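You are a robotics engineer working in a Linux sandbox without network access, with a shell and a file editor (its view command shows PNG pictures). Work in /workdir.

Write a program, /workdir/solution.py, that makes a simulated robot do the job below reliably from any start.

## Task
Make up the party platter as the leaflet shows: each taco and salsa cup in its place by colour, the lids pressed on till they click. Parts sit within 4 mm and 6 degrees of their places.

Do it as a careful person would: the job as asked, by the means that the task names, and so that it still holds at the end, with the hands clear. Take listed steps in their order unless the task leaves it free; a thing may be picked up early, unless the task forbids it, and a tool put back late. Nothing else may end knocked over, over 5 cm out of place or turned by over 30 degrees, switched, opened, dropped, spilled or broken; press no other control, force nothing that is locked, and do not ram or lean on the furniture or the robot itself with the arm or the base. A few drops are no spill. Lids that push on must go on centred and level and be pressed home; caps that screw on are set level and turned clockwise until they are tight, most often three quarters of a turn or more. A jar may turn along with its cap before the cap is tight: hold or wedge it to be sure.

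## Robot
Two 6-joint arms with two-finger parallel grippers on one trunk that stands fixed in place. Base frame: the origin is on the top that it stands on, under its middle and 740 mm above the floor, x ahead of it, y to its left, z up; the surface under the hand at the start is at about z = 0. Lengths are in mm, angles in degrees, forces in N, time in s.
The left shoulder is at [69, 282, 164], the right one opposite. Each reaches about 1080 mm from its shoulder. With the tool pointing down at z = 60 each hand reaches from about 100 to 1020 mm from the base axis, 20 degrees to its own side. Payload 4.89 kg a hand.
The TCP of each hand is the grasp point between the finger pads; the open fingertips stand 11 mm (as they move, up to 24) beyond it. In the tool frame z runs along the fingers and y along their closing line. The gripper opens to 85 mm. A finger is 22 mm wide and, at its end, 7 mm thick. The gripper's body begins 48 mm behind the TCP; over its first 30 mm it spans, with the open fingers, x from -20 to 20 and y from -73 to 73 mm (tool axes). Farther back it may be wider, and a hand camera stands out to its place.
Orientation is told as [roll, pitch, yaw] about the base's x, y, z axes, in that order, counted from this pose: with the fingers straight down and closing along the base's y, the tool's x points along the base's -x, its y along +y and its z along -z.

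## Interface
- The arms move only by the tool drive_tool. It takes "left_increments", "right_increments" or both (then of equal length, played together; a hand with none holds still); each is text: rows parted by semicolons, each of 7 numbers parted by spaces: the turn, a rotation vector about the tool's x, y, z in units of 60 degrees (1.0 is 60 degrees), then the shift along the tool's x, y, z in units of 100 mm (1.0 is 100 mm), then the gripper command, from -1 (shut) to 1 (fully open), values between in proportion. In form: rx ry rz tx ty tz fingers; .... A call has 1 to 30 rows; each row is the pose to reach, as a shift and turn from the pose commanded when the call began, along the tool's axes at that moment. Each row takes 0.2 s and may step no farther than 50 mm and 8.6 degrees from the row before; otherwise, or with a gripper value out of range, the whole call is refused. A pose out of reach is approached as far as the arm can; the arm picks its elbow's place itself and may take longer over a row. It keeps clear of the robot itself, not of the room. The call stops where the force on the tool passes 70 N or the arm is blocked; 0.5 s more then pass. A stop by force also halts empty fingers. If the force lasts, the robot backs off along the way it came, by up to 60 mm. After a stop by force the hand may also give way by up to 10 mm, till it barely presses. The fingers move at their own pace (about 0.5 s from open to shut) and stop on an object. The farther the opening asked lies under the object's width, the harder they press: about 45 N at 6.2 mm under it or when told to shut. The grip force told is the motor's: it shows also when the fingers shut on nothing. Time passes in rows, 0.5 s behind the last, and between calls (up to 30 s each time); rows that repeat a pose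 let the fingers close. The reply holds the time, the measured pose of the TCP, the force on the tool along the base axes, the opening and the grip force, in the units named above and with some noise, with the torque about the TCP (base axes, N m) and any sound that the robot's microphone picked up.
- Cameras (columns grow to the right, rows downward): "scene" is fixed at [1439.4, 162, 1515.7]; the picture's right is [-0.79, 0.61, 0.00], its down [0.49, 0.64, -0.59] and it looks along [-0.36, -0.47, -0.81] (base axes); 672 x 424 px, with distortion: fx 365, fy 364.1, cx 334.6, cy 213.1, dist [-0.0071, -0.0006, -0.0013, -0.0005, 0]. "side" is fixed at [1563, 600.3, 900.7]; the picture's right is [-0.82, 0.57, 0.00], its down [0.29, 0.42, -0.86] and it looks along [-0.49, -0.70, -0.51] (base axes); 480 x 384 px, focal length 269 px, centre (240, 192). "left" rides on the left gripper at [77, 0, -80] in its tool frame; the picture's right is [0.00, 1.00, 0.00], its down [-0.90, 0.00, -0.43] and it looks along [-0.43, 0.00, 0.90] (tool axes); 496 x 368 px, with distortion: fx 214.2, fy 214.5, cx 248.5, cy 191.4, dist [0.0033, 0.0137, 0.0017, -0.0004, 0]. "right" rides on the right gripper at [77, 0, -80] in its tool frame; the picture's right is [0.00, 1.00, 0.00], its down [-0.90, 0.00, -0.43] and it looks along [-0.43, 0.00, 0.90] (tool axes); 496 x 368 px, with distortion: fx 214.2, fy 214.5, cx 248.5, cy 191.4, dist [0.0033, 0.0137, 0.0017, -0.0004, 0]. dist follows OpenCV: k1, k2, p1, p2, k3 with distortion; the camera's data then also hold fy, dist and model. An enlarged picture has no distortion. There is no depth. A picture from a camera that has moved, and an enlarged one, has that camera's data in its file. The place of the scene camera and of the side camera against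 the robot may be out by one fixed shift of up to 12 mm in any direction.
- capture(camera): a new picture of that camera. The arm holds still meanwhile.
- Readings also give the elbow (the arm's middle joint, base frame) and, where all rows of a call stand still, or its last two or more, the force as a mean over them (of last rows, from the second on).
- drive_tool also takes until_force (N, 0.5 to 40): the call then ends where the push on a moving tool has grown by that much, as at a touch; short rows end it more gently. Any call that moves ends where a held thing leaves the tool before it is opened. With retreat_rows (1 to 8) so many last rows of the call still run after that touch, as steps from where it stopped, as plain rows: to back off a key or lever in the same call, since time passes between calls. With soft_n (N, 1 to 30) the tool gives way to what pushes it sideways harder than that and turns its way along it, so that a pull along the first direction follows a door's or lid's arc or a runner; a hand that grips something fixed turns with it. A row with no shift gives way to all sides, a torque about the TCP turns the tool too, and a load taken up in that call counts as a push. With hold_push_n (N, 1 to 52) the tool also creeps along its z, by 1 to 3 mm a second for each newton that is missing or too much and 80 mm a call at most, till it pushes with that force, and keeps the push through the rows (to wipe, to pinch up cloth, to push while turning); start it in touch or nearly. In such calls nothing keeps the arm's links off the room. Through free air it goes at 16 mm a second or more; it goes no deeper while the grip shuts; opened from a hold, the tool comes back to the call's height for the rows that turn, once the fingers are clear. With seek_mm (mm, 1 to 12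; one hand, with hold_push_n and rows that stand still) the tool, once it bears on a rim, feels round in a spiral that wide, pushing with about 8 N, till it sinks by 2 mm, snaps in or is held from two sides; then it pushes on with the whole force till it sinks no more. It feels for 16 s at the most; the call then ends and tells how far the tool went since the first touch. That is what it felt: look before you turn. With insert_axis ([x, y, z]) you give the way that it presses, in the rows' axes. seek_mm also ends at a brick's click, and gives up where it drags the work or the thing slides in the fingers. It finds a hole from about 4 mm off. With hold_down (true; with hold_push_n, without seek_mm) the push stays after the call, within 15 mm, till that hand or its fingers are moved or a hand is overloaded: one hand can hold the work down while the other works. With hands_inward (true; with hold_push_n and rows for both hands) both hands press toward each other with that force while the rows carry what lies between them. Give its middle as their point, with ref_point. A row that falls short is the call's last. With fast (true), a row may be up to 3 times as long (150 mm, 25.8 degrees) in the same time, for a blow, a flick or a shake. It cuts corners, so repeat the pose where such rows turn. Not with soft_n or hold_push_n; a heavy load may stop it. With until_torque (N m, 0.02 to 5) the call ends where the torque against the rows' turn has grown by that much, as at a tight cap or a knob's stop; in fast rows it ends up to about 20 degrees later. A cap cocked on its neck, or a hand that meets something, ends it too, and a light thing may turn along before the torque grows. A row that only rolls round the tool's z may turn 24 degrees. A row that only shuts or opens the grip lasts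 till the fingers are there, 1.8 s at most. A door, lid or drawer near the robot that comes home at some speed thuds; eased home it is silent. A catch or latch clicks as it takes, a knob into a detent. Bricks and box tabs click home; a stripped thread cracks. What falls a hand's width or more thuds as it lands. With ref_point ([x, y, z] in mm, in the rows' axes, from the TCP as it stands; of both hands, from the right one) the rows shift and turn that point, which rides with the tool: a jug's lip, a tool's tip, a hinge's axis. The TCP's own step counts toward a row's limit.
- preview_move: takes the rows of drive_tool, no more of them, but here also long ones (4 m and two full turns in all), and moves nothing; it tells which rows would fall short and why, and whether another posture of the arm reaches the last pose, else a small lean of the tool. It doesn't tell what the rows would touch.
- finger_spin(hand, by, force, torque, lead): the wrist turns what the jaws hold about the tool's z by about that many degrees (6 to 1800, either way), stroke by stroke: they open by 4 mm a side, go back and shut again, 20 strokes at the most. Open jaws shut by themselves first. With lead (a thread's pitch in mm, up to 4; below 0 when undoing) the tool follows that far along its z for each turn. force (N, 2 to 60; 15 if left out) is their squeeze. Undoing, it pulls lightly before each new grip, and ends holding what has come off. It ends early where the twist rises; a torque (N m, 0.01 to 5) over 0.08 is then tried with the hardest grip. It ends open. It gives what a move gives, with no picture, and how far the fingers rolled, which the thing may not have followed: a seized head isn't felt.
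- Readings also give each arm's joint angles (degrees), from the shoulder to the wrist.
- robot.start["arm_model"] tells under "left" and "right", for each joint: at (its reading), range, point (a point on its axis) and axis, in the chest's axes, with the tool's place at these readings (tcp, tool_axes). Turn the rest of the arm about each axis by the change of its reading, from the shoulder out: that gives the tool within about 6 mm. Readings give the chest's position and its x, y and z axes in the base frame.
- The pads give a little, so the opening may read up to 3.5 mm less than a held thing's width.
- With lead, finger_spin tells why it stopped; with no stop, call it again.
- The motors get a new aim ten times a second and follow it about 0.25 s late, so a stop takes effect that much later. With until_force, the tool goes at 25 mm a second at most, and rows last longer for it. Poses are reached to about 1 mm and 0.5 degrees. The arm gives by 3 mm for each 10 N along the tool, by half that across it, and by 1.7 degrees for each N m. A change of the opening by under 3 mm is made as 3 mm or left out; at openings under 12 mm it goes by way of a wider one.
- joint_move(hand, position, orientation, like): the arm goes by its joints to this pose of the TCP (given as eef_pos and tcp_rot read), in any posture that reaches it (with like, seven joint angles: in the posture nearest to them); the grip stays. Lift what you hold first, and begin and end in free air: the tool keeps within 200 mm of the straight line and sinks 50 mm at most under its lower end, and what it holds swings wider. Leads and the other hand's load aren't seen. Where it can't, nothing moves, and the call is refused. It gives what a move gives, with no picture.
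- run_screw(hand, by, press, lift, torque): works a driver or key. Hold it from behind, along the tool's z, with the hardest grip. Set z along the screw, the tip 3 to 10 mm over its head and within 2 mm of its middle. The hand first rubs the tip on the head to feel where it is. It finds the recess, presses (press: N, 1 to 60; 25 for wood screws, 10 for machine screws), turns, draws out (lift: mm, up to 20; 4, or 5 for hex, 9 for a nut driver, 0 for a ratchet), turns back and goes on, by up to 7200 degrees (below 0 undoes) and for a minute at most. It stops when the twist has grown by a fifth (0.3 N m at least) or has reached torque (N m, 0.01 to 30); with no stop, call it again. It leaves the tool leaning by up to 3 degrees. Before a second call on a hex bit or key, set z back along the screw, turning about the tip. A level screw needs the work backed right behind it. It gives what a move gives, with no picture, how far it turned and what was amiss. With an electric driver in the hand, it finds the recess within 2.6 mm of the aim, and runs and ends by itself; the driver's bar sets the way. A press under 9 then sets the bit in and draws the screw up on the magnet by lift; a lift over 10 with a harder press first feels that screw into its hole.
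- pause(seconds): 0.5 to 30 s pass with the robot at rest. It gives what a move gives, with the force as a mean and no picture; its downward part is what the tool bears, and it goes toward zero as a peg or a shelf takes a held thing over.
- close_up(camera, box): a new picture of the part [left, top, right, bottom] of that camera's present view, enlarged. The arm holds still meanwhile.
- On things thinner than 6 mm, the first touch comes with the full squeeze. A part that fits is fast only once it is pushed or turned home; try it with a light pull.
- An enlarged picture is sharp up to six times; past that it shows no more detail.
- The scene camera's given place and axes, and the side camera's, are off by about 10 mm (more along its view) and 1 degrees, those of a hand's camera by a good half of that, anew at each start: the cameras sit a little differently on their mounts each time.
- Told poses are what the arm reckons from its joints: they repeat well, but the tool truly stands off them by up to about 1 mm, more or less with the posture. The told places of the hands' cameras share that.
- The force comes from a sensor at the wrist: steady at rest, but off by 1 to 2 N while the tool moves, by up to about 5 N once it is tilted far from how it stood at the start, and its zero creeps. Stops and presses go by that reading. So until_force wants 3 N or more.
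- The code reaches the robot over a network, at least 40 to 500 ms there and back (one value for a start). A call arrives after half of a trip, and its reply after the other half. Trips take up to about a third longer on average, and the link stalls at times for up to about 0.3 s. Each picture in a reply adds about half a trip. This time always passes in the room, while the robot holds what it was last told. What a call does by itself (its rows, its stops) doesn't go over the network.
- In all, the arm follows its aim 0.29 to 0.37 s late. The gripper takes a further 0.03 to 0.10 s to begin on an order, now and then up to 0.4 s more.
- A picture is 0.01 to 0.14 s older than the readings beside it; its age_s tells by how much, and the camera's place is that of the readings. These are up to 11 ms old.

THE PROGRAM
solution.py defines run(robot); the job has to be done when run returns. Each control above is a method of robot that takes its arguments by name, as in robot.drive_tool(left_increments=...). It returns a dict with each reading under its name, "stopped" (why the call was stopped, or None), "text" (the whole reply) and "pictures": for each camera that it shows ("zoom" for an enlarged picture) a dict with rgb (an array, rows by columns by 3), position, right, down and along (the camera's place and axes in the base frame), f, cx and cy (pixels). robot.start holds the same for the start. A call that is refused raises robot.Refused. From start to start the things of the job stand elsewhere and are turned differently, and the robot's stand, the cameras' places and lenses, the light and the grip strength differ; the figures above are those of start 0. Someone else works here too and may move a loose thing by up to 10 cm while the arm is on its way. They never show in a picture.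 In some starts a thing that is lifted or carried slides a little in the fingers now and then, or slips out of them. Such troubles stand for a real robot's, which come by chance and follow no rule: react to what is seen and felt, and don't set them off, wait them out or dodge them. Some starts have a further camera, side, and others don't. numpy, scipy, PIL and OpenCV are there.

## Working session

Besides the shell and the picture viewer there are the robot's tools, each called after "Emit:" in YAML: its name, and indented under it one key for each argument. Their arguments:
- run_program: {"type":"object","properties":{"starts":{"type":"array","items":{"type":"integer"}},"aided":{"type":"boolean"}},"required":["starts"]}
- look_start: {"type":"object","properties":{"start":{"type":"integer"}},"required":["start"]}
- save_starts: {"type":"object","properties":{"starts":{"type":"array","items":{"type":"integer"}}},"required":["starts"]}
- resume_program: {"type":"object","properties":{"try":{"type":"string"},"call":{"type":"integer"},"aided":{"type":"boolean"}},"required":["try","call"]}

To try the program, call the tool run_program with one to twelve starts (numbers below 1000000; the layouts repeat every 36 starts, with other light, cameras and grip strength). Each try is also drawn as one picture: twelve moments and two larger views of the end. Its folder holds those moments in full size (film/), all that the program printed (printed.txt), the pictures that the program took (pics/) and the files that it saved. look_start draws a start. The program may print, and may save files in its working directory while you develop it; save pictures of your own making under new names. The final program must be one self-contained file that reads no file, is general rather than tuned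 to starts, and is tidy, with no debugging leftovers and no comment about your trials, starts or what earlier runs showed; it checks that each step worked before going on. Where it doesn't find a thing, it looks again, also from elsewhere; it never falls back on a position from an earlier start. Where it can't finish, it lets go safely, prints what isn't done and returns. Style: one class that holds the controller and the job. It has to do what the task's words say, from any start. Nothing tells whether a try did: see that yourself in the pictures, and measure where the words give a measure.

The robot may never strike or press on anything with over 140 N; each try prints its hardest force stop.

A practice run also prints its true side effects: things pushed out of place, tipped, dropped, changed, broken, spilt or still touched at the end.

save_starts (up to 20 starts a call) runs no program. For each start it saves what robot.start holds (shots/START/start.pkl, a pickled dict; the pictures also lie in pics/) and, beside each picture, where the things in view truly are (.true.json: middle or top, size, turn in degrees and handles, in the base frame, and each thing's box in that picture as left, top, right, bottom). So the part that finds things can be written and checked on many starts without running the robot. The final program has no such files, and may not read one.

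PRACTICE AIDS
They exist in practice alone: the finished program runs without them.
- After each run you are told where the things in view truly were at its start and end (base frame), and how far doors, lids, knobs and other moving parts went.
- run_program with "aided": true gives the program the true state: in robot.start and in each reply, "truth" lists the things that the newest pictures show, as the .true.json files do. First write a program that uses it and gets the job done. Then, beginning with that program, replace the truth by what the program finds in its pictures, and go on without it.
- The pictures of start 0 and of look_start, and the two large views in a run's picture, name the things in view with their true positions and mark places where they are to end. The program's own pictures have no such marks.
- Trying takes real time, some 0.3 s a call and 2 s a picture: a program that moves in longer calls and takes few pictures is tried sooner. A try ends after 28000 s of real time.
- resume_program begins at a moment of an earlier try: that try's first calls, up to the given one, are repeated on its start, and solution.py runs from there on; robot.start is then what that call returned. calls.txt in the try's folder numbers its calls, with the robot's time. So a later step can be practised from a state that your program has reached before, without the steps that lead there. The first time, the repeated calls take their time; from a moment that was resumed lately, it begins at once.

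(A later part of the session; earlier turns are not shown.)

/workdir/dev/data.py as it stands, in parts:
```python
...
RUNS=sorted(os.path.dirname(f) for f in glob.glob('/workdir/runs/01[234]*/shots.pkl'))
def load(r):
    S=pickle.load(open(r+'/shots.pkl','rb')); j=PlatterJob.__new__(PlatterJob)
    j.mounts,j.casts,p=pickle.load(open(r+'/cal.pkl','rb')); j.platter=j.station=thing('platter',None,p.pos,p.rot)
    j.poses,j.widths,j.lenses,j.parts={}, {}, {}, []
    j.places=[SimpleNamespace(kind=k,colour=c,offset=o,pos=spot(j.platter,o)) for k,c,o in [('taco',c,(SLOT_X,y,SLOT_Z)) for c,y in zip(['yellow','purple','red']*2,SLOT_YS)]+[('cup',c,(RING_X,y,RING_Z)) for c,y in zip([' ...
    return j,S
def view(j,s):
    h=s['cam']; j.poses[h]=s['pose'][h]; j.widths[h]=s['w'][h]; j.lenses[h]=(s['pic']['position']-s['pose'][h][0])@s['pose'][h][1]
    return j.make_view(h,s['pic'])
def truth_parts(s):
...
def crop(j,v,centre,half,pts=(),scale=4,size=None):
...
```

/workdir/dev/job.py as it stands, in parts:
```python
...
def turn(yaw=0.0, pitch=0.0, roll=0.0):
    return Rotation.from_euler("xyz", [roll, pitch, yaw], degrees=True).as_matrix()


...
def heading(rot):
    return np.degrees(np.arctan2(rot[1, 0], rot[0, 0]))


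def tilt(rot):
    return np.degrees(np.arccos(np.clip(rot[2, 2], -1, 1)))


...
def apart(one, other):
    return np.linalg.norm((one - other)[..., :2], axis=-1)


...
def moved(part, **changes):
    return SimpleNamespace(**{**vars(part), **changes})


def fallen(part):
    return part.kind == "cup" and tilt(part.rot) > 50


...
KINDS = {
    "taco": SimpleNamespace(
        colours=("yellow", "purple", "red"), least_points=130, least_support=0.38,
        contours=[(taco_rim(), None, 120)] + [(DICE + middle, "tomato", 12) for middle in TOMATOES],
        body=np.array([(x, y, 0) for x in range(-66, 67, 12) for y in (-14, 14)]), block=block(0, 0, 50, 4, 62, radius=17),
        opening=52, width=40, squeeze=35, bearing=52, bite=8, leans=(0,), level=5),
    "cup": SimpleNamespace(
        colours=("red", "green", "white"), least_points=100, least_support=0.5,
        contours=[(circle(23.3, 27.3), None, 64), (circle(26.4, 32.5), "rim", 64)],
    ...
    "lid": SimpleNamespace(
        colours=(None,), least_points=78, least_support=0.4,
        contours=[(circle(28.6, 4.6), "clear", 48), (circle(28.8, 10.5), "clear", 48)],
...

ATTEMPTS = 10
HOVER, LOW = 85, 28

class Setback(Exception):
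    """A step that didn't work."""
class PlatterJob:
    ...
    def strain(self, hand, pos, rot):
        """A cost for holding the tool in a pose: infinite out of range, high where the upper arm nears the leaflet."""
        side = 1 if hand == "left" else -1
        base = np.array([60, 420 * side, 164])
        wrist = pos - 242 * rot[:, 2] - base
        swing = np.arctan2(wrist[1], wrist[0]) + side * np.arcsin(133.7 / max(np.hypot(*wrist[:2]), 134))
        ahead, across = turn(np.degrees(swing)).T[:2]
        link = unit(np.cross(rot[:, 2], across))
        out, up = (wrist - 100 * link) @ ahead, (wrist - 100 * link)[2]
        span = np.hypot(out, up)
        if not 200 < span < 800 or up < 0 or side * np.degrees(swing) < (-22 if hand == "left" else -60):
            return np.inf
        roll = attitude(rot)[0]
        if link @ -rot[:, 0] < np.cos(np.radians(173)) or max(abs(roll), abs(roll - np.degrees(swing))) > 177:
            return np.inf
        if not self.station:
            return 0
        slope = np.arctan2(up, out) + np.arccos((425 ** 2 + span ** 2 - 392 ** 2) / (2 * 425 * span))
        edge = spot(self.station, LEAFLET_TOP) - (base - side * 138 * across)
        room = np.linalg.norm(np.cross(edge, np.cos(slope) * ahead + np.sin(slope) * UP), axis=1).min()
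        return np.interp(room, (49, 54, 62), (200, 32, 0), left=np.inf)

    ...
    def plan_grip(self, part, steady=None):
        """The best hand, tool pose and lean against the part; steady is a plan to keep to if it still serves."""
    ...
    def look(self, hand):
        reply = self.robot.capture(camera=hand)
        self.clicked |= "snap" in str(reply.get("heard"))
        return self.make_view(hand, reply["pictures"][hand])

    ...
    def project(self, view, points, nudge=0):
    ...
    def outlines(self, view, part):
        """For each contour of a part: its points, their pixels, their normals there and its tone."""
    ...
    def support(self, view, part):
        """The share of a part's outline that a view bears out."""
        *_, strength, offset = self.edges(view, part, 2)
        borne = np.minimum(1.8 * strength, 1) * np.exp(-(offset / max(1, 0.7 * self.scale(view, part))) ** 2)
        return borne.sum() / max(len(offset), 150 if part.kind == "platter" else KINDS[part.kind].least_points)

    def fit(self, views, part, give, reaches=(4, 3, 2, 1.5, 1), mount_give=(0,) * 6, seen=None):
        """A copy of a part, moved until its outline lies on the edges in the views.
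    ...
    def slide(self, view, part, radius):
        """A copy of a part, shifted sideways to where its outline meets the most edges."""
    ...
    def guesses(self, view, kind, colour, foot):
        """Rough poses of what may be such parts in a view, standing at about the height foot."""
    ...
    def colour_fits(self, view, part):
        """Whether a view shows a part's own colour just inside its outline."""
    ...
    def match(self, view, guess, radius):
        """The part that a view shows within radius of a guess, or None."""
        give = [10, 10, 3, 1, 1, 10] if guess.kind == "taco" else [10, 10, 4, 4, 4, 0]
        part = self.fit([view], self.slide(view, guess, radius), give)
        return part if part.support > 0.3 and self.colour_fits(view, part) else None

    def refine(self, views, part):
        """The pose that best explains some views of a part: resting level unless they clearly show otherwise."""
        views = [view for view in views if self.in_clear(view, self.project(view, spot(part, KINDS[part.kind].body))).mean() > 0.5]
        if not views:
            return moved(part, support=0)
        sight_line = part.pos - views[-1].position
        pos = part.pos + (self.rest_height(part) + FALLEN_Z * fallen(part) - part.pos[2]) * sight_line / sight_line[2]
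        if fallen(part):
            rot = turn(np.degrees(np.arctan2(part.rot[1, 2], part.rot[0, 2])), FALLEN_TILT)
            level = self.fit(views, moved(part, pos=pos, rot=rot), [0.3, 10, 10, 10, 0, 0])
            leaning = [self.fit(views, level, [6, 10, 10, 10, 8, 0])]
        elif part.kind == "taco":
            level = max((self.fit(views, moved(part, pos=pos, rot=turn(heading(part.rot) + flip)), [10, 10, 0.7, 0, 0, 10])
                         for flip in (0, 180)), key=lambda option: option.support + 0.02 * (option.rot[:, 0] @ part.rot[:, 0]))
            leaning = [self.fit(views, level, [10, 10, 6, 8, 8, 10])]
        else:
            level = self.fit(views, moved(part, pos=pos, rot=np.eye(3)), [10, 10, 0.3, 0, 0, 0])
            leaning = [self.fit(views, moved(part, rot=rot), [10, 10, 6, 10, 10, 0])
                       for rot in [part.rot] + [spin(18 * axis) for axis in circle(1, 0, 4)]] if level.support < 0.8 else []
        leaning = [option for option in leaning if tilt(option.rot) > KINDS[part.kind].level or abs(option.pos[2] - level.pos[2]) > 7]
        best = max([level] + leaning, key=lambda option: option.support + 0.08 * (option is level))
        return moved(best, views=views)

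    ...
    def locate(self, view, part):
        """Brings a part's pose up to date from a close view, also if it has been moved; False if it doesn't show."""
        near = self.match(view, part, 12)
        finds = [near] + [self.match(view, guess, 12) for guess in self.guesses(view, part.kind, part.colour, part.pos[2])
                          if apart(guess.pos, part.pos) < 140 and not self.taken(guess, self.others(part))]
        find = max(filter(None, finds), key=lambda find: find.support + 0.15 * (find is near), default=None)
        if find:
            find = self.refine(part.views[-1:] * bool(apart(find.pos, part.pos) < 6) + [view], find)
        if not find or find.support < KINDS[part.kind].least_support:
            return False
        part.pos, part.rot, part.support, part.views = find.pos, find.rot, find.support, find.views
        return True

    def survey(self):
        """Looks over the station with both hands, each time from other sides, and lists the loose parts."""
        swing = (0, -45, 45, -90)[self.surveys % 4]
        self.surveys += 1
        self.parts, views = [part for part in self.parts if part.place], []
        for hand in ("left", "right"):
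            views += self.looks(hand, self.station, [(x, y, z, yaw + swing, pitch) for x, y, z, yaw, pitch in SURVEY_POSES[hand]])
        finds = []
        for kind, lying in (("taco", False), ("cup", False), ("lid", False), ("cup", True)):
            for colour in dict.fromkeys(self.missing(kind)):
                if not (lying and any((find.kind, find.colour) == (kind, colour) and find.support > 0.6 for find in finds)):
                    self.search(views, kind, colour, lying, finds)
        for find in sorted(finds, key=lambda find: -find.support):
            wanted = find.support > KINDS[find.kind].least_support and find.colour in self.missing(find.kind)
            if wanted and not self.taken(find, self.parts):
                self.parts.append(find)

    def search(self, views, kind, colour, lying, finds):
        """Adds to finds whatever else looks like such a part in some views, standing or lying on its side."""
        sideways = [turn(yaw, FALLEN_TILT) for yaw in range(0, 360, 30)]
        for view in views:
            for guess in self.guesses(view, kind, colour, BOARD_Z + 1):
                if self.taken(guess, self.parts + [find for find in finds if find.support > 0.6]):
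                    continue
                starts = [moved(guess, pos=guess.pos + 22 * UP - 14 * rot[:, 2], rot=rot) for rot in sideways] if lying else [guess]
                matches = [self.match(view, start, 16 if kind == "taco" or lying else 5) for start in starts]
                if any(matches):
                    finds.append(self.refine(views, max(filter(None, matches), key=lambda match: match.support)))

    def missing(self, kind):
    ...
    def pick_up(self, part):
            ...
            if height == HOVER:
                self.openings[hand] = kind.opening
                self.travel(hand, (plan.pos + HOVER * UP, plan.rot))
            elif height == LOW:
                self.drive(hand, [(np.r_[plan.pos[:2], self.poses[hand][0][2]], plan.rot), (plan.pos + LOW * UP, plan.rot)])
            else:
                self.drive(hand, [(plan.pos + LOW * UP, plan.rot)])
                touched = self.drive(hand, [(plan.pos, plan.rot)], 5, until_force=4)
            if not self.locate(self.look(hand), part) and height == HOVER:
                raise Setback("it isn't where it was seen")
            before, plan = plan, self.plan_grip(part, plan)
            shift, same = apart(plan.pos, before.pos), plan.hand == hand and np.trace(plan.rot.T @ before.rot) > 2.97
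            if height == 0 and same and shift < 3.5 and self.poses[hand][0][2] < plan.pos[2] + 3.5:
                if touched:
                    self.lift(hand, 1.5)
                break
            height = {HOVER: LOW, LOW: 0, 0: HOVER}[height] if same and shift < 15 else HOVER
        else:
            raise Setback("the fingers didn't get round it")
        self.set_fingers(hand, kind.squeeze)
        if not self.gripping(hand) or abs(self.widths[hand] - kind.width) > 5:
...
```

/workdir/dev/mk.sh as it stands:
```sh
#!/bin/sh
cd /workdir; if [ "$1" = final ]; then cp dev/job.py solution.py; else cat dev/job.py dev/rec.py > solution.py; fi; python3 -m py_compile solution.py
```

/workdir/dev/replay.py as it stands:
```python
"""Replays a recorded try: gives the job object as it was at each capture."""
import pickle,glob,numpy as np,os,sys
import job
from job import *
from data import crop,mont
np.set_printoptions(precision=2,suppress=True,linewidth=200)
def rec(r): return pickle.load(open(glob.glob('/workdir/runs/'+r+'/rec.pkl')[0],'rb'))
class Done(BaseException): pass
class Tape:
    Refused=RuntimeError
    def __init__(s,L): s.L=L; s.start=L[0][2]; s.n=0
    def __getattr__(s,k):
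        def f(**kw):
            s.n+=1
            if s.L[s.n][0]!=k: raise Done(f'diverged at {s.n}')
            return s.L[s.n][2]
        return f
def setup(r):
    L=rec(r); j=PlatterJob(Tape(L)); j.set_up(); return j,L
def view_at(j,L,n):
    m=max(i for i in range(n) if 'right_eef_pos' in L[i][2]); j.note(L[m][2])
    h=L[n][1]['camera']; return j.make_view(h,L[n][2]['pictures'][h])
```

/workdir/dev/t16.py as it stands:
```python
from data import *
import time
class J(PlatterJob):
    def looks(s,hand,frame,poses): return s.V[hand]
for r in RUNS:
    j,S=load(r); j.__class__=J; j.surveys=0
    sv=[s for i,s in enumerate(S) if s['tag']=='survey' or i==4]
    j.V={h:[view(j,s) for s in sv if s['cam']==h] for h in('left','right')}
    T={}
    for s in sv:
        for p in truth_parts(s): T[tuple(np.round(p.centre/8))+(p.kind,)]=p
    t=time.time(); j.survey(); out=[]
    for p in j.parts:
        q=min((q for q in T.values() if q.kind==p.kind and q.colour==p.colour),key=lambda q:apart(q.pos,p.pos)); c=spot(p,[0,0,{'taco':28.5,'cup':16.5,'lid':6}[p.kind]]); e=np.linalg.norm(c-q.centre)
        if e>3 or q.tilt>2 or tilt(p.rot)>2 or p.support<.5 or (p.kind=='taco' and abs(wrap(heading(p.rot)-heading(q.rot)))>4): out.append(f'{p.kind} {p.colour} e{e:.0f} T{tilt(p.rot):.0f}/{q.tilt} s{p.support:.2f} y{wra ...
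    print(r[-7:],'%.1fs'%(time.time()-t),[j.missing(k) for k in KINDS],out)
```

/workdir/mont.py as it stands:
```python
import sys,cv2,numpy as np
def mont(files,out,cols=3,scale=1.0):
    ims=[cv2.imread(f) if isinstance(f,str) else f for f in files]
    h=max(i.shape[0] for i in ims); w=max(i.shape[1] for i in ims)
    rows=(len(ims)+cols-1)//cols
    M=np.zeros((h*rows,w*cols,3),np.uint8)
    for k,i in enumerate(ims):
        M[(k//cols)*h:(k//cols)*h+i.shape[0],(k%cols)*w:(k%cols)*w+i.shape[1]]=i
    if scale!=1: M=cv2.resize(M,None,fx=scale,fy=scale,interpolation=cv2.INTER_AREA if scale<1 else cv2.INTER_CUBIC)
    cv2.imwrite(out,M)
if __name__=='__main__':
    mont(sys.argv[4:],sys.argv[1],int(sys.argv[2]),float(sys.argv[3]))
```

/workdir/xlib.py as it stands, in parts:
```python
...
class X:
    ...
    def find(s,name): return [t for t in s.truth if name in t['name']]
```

```bash
cd /workdir/dev; python3 - <<'E'
s=open('job.py').read()
def rep(a,b,n=1):
    global s
    assert s.count(a)==n,(s.count(a),a)
    s=s.replace(a,b)
rep("not 200 < span < 800","not 135 < span < 800")
rep(" least_points=130, least_support=0.38,"," least_points=130,")
rep(" least_points=100, least_support=0.5,"," least_points=100,")
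rep(" least_points=78, least_support=0.4,"," least_points=78,")
rep("KINDS[part.kind].least_support","CREDIBLE",2)
rep("KINDS[find.kind].least_support","CREDIBLE")
rep("find.support > 0.6","find.support > CERTAIN",2)
rep('''        """The share of a part's outline that a view bears out."""''','''        """The share of a part's outline that a view bears out, marked down for outlines that chance edges fit well."""''')
rep('''        return borne.sum() / max(len(offset), 150 if part.kind == "platter" else KINDS[part.kind].least_points)''','''        share = borne.sum() / max(len(offset), 150 if part.kind == "platter" else KINDS[part.kind].least_points)
        return share - 0.07 * (part.colour == "white") - 0.1 * fallen(part)''')
rep('''ATTEMPTS = 10
''','''CREDIBLE, CERTAIN = 0.4, 0.55
ATTEMPTS = 10
''')
rep('''            if not self.locate(self.look(hand), part) and height == HOVER:
                raise Setback("it isn't where it was seen")
            before, plan = plan, self.plan_grip(part, plan)
            shift, same = apart(plan.pos, before.pos), plan.hand == hand and np.trace(plan.rot.T @ before.rot) > 2.97
''','''            seen = self.locate(self.look(hand), part)
            if not seen and height == HOVER:
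                raise Setback("it isn't where it was seen")
            before, plan = plan, self.plan_grip(part, plan)
            shift, same = apart(plan.pos, before.pos), seen and plan.hand == hand and np.trace(plan.rot.T @ before.rot) > 2.97
''')
open('job.py','w').write(s)
E
cat > t25.py <<'E'
from replay import *
j,L=setup('018_start6'); ims=[]; c=np.array([573,328,36.])
for n in [n for n in range(20,137) if L[n][0]=='capture']:
    v=view_at(j,L,n); u=j.project(v,c)
    if not(0<u[0]<496 and 0<u[1]<368) or (c-v.position)@v.axes[:,2]<50: continue
    G=[g for g in j.guesses(v,'taco','purple',13) if apart(g.pos,c)<60]; out=[]
    pts=[]
    for g in G:
        p=j.fit([v],j.slide(v,g,16),[10,10,3,1,1,10]); r=j.refine([v],p)
        out.append((g.pos.round(),round(heading(g.rot)),p.pos.round(),round(heading(p.rot)),round(p.support,2),j.colour_fits(v,p),round(r.support,2),round(tilt(r.rot))))
        pts+=[(o[1],(0,0,255)) for o in j.outlines(v,p)]
    print(n,v.hand,u.round(),out)
    ims.append(crop(j,v,c,0,pts,2.5,(400,400)))
mont(ims[:9],'/workdir/v/a.png',3,1)
print([t for t in L[n][2]['truth'] if 'purple' in t['name']])
E
python3 t25.py; grep "purple" ../runs/018_start6/log.txt | head -30
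```

```text
20 left [423. 166.] [(array([560., 315.,  13.]), 56, array([573., 325.,  13.]), 55, np.float64(0.42), np.True_, np.float64(0.63), 7)]
22 left [ 37. 111.] [(array([560., 309.,  13.]), 60, array([561., 313.,  13.]), 61, np.float64(0.14), np.False_, np.float64(0.17), 0)]
24 left [321. 104.] [(array([565., 323.,  13.]), 57, array([571., 329.,  11.]), 57, np.float64(0.42), np.True_, np.float64(0.73), 7)]
26 left [200. 177.] [(array([566., 333.,  13.]), 60, array([572., 331.,  11.]), 60, np.float64(0.41), np.True_, np.float64(0.69), 7)]
30 right [193. 248.] [(array([560., 317.,  13.]), 56, array([571., 328.,  12.]), 59, np.float64(0.53), np.True_, np.float64(0.56), 0)]
32 right [481. 127.] []
34 right [ 12. 286.] []
58 left [263.  58.] [(array([568., 328.,  13.]), 56, array([572., 330.,  10.]), 56, np.float64(0.44), np.True_, np.float64(0.78), 8)]
60 left [230. 200.] [(array([567., 337.,  13.]), 60, array([570., 334.,  12.]), 62, np.float64(0.44), np.True_, np.float64(0.68), 6)]
64 right [274. 258.] [(array([558., 319.,  13.]), 58, array([568., 329.,  13.]), 61, np.float64(0.45), np.True_, np.float64(0.63), 7)]
69 right [192. 357.] []
92 right [182. 262.] []
94 right [165. 301.] []
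97 right [154. 327.] []
123 left [323. 170.] [(array([563., 319.,  13.]), 57, array([573., 325.,  12.]), 55, np.float64(0.48), np.True_, np.float64(0.66), 7)]
125 left [190. 138.] [(array([565., 330.,  13.]), 59, array([571., 331.,  12.]), 59, np.float64(0.48), np.True_, np.float64(0.63), 7)]
128 right [128. 190.] [(array([563., 318.,  13.]), 57, array([574., 325.,  13.]), 55, np.float64(0.4), np.True_, np.float64(0.59), 7)]
130 right [385. 258.] []
136 right [460. 317.] []
[{'name': 'purple taco', 'centre': [573.0, 328.0, 36.0], 'size': [40.0, 130.0, 57.0], 'yaw': 146.0, 'tilt': 8, 'foot_top_z': [-1.0, 73.0]}, {'name': 'purple taco', 'centre': [454.0, -185.0, 50.0], 'size': [40.0, 130.0, 57.0], 'yaw': 89.0, 'tilt': 0, 'foot_top_z': [21.0, 78.0]}]
40   survey taco purple [ -26 -305   13] s0.54 T0 h89 3
75   survey taco purple [ -26 -305   13] s0.59 T0 h89 4
77   locate taco purple True [ -26 -305   14] d0.3 s0.59 T0 err[ 0.6 -0.6 -0.3] T0/0 y-1
79   locate taco purple True [ -26 -305   13] d0.6 s0.71 T0 err[ 0.1 -0.2 -0.9] T0/0 y-0
82   locate taco purple True [ -26 -305   13] d0.2 s0.66 T0 err[ 0.2 -0.3 -0.8] T0/0 y-0
90   locate taco purple True [-44 -90  21] d0.9 s0.63 T0 err[-0.1 -0.3 -0.1] T0/0 y-0
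136   survey taco purple [-44 -90  21] s0.63 T0 h-1 1
136   survey taco purple [ 64 422   6] s0.65 T7 h56 4
139   locate taco purple True [ 64 422   6] d0.8 s0.57 T8 err[-0.1 -0.  -1.7] T7/8 y-0
141   locate taco purple True [ 65 421   6] d0.5 s0.68 T7 err[-0.  -0.5 -1.3] T7/8 y-0
144   locate taco purple True [ 65 422   6] d0.3 s0.55 T6 err[-0.2 -0.9 -1.3] T6/8 y-0
150   locate taco purple True [ 35 306  14] d0.5 s0.75 T0 err[ 0.8 -0.2 -0.3] T0/0 y-0
153   locate taco purple True [ 35 306  14] d0.3 s0.66 T0 err[ 0.5 -0.1 -0.4] T0/0 y0
155   locate taco purple True [ 34 306  14] d0.5 s0.65 T0 err[ 0.  -0.4 -0.5] T0/0 y-0
158   locate taco purple True [ 34 306  14] d0.1 s0.58 T0 err[ 0.1 -0.4 -0.4] T0/0 y-0
166   locate taco purple True [-43  89  21] d0.5 s0.59 T0 err[-0.7 -0.  -0.1] T0/0 y-1
228   locate taco purple True [-44 -90  21] d0.2 s0.57 T0 err[ 0.1 -0.4 -0.2] T0/0 y-0
232   locate taco purple True [-43  89  21] d0.2 s0.56 T0 err[-0.6 -0.  -0.1] T0/0 y-1
324   locate taco purple True [-43 -90  21] d0.3 s0.53 T0 err[ 0.4 -0.3 -0.1] T0/0 y0
328   locate taco purple True [-43  90  21] d0.2 s0.53 T0 err[-0.4  0.1  0.2] T0/0 y-1
```

View /workdir/v/a.png

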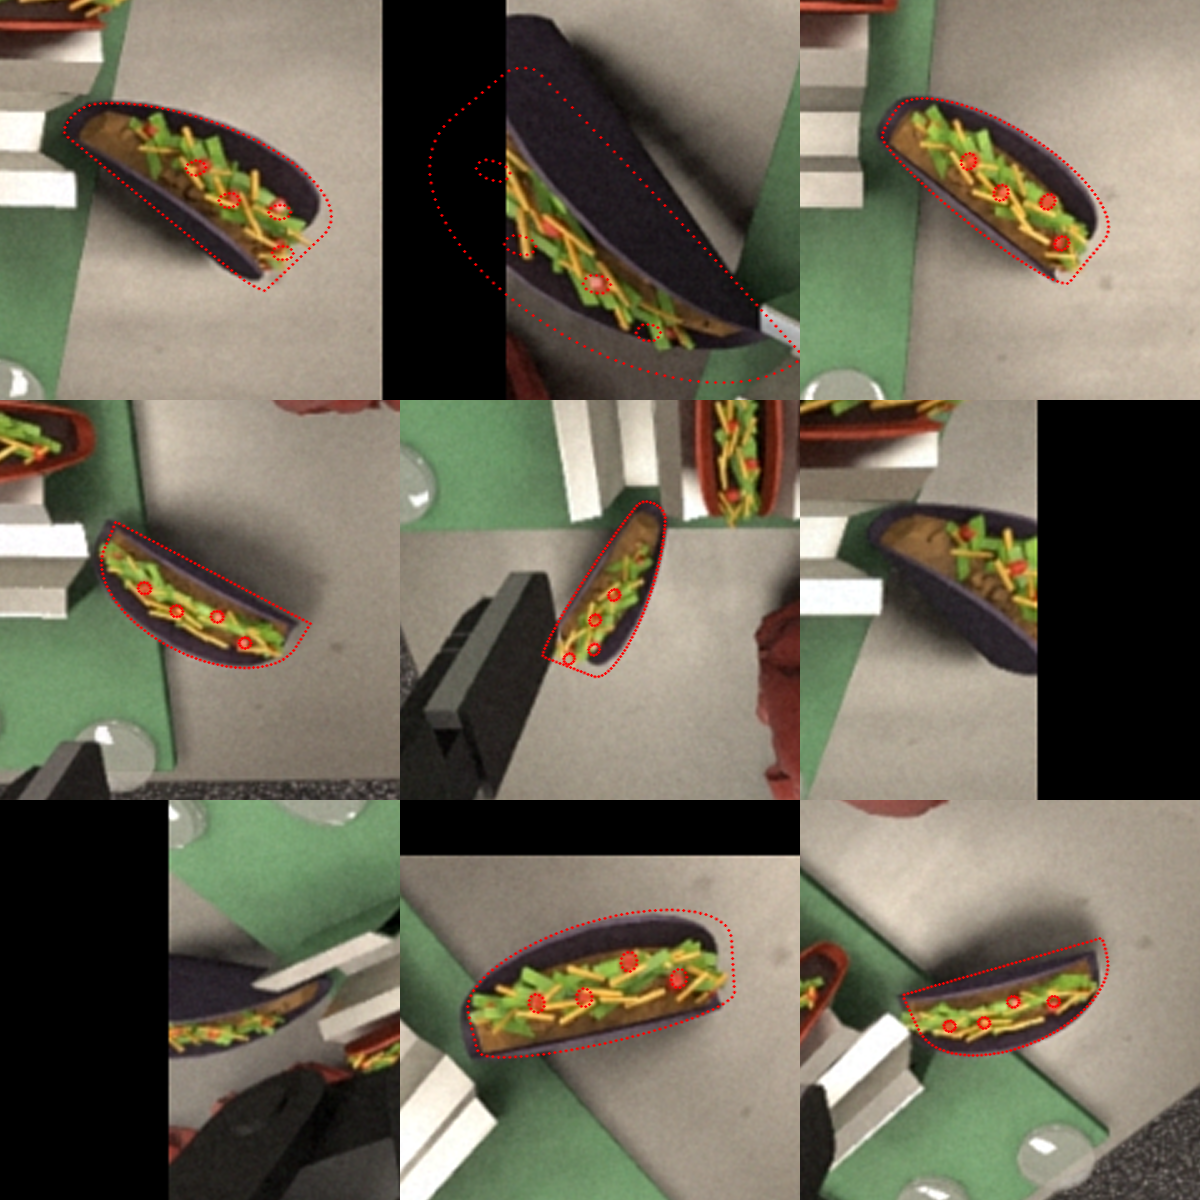

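```bash
cd /workdir/dev; cat > t26.py <<'E'
from replay import *
j,L=setup('018_start6'); c=np.array([573,328,36.])
class J(PlatterJob):
    def fit(s,views,part,give,*a,**k):
        r=super().fit(views,part,give,*a,**k)
        if part.colour=='purple' and apart(part.pos,c)<50: print('  fit',len(views),give,part.pos.round(),round(heading(part.rot)),'->',r.pos.round(),round(heading(r.rot)),round(tilt(r.rot)),np.round([s.support(v,r) for v in views],2))
        return r
j.__class__=J
j.survey()
print([(p.colour,p.pos.round(),round(p.support,2)) for p in j.parts if p.kind=='taco'])
E
python3 t26.py
```

```text
  fit 1 [10, 10, 3, 1, 1, 10] [573. 329.  13.] 57 -> [571. 329.  11.] 57 0 [0.42]
  fit 5 [10, 10, 0.7, 0, 0, 10] [568. 347.   0.] 57 -> [568. 348.  -0.] 57 0 [0.07 0.07 0.05 0.02 0.06]
  fit 5 [10, 10, 0.7, 0, 0, 10] [568. 347.   0.] -123 -> [568. 346.  -0.] -118 0 [0.09 0.04 0.05 0.06 0.04]
  fit 5 [10, 10, 6, 8, 8, 10] [568. 348.  -0.] 57 -> [571. 349.  -0.] 53 3 [0.07 0.07 0.06 0.05 0.06]
  fit 1 [10, 10, 3, 1, 1, 10] [572. 331.  13.] 60 -> [572. 331.  11.] 60 1 [0.41]
  fit 5 [10, 10, 0.7, 0, 0, 10] [568. 349.   0.] 60 -> [571. 353.  -0.] 59 0 [0.08 0.08 0.05 0.06 0.04]
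  fit 5 [10, 10, 0.7, 0, 0, 10] [568. 349.   0.] -120 -> [571. 353.  -0.] -121 0 [0.08 0.07 0.07 0.06 0.04]
  fit 5 [10, 10, 6, 8, 8, 10] [571. 353.  -0.] 59 -> [573. 351.  -2.] 58 3 [0.07 0.09 0.05 0.1  0.05]
  fit 1 [10, 10, 3, 1, 1, 10] [572. 327.  13.] 56 -> [571. 328.  12.] 59 0 [0.53]
  fit 5 [10, 10, 0.7, 0, 0, 10] [567. 349.   0.] 59 -> [569. 349.  -0.] 54 0 [0.07 0.07 0.06 0.03 0.04]
  fit 5 [10, 10, 0.7, 0, 0, 10] [567. 349.   0.] -121 -> [571. 352.  -0.] -121 0 [0.07 0.08 0.06 0.05 0.04]
  fit 5 [10, 10, 6, 8, 8, 10] [569. 349.  -0.] 54 -> [572. 349.  -0.] 53 5 [0.08 0.07 0.05 0.05 0.06]
[('yellow', array([ 528., -402.,   14.]), np.float64(0.83)), ('yellow', array([ 408., -399.,   14.]), np.float64(0.78)), ('red', array([422., 210.,  14.]), np.float64(0.73)), ('red', array([482., 209.,  14.]), np.float64(0.68)), ('purple', array([ 467., -400.,   13.]), np.float64(0.54))]
```

```bash
cd /workdir/dev; python3 - <<'E'
s=open('job.py').read()
def rep(a,b,n=1):
    global s
    assert s.count(a)==n,(s.count(a),a)
    s=s.replace(a,b)
rep('''            leaning = [self.fit(views, level, [10, 10, 6, 8, 8, 10])]
''','''            starts = [level] + [moved(part, rot=part.rot @ turn(flip)) for flip in (0, 180) if level.support < 0.7]
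            leaning = [self.fit(views, start, [10, 10, 6, 8, 8, 10]) for start in starts]
''')
rep('''                    finds.append(self.refine(views, max(filter(None, matches), key=lambda match: match.support)))
''','''                    best = max(filter(None, matches), key=lambda match: match.support)
                    finds.append(self.refine([other for other in views if other is not view] + [view], best))
''')
rep('''        """The pose that best explains some views of a part: resting level unless they clearly show otherwise."""
''','''        """The pose that best explains some views of a part found in the last: at rest unless they clearly show otherwise."""
''')
open('job.py','w').write(s)
E
python3 t26.py | tail -8; python3 t16.py
```

```text
  fit 1 [10, 10, 3, 1, 1, 10] [573. 329.  13.] 57 -> [571. 329.  11.] 57 0 [0.42]
  fit 5 [10, 10, 0.7, 0, 0, 10] [572. 332.   0.] 57 -> [573. 333.   0.] 56 0 [0.06 0.26 0.27 0.09 0.51]
  fit 5 [10, 10, 0.7, 0, 0, 10] [572. 332.   0.] -123 -> [572. 331.   0.] -123 0 [0.09 0.33 0.23 0.08 0.33]
  fit 5 [10, 10, 6, 8, 8, 10] [573. 333.   0.] 56 -> [573. 324.   7.] 56 8 [0.65 0.49 0.4  0.12 0.72]
  fit 5 [10, 10, 6, 8, 8, 10] [571. 329.  11.] 57 -> [573. 324.   7.] 56 8 [0.66 0.49 0.4  0.13 0.72]
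  fit 5 [10, 10, 6, 8, 8, 10] [571. 329.  11.] -123 -> [573. 324.   7.] -124 8 [0.51 0.3  0.37 0.09 0.5 ]
[('yellow', array([ 528., -402.,   14.]), np.float64(0.83)), ('yellow', array([ 408., -399.,   14.]), np.float64(0.78)), ('red', array([422., 210.,  14.]), np.float64(0.73)), ('purple', array([573., 324.,   7.]), np.float64(0.69)), ('red', array([482., 209.,  14.]), np.float64(0.69)), ('purple', array([ 467., -400.,   13.]), np.float64(0.54))]
_start2 9.5s [[], [], []] []
_start6 12.4s [[], [], []] ['taco purple e2 T8/8 s0.67 y0']
_start0 15.6s [[], [], []] []
start10 15.1s [[], [], []] ['lid None e1 T13/15 s0.67 y-0', 'cup white e0 T77/78 s0.50 y-3']
start12 9.4s [[], [], []] ['lid None e2 T11/14 s0.68 y0']
start17 10.6s [[], [], []] []
start18 8.6s [[], [], []] []
_start4 13.4s [[], [], []] []
start37 8.4s [[], [], []] []
start39 11.0s [[], [], []] []
start41 8.2s [[], [], []] []
start43 11.5s [[], ['green'], []] ['taco purple e3 T0/0 s0.58 y1']
start45 11.9s [[], [], []] []
start47 13.4s [[], ['green'], []] []
start49 12.4s [[], [], []] ['cup green e2 T0/0 s0.47 y0']
start51 8.4s [[], [], []] ['lid None e1 T23/25 s0.61 y0']
start55 8.5s [[], [], []] ['lid None e1 T13/15 s0.62 y0']
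start56 9.7s [[], [], []] []
```

```bash
cd /workdir/dev; cat > t27.py <<'E'
from data import *
ims=[]
for name in('start43','start47','start49'):
    r=[r for r in RUNS if r.endswith(name)][0]; j,S=load(r)
    sv=[s for i,s in enumerate(S) if s['tag']=='survey' or i==4]
    t=[p for s in sv for p in truth_parts(s) if p.kind=='cup' and p.colour=='green'][0]
    V=[view(j,s) for s in sv]
    for v in V:
        u=j.project(v,t.centre)
        if not(0<u[0]<496 and 0<u[1]<368): continue
        G=[g for g in j.guesses(v,'cup','green',13) if apart(g.pos,t.pos)<30]
        m=j.match(v,G[0],5) if G else None
        print(name,u.round(),'true sup %.2f'%j.support(v,j.fit([v],t,[2,2,.3,0,0,0])),'col',j.colour_fits(v,t),len(G),m and round(m.support,2),m and round(j.refine(V,m).support,2))
        ims.append(crop(j,v,t.centre,0,[(o[1][::2],(0,0,255)) for o in j.outlines(v,t)],3.5,(300,300)))
mont(ims[:12],'/workdir/v/a.png',4,1)
E
python3 t27.py
```

```text
start43 [116. 152.] true sup 0.57 col True 1 0.59 0.32
start43 [333. 285.] true sup 0.00 col False 0 None None
start43 [316. 243.] true sup 0.18 col False 0 None None
start43 [130. 245.] true sup 0.03 col False 0 None None
start43 [ 21. 264.] true sup 0.13 col True 0 None None
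start47 [129. 162.] true sup 0.46 col True 1 0.47 0.36
start47 [344. 280.] true sup 0.00 col False 0 None None
start47 [329. 235.] true sup 0.03 col False 0 None None
start47 [141. 235.] true sup 0.18 col False 0 None None
start47 [ 33. 253.] true sup 0.35 col True 0 None None
start49 [131. 156.] true sup 0.55 col True 1 0.55 0.47
start49 [339. 280.] true sup 0.00 col False 0 None None
start49 [327. 228.] true sup 0.30 col False 1 None None
start49 [129. 224.] true sup 0.43 col True 1 0.43 0.47
start49 [  8. 241.] true sup 0.09 col False 0 None None
```

View /workdir/v/a.png

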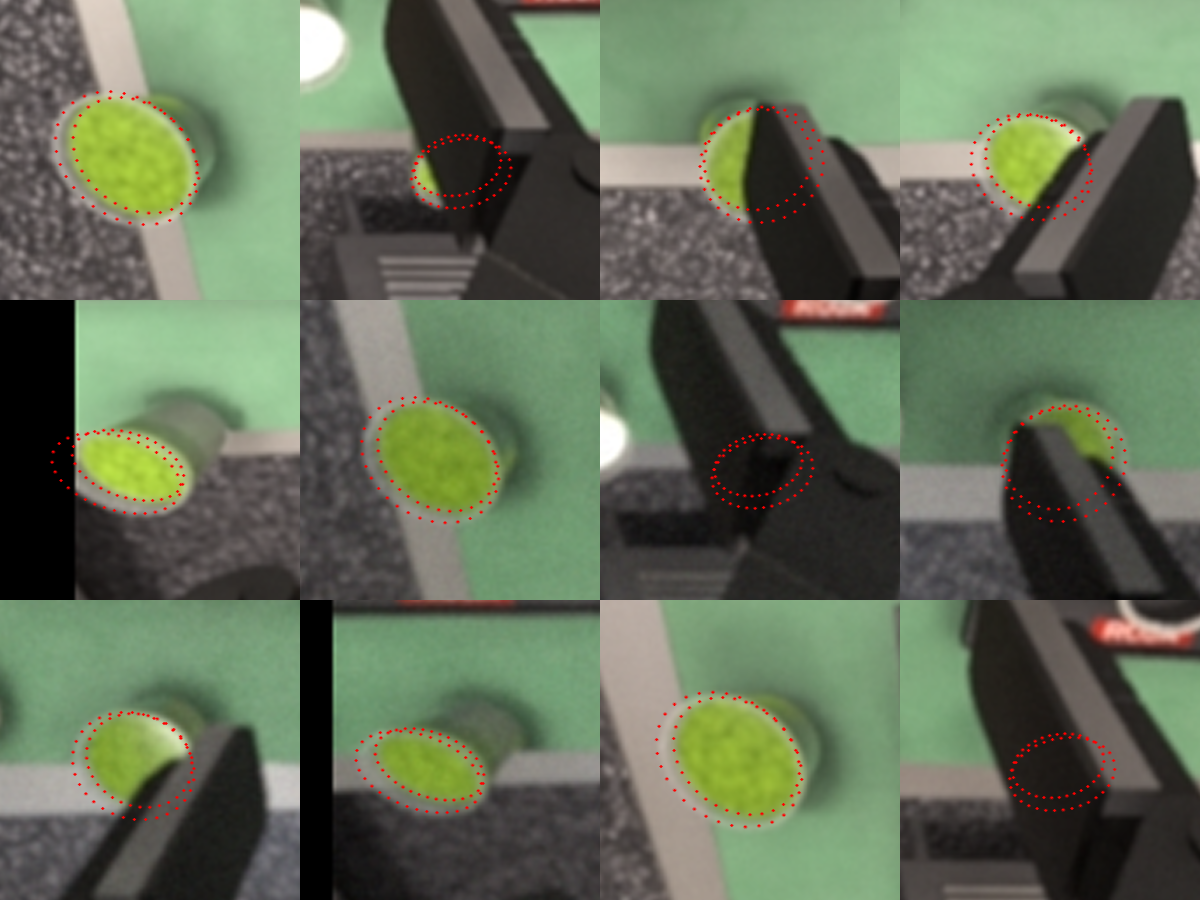

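```bash
cd /workdir; sh dev/mk.sh; cp dev/job.py dev/job_v3.py
```

```text
(no output)
```

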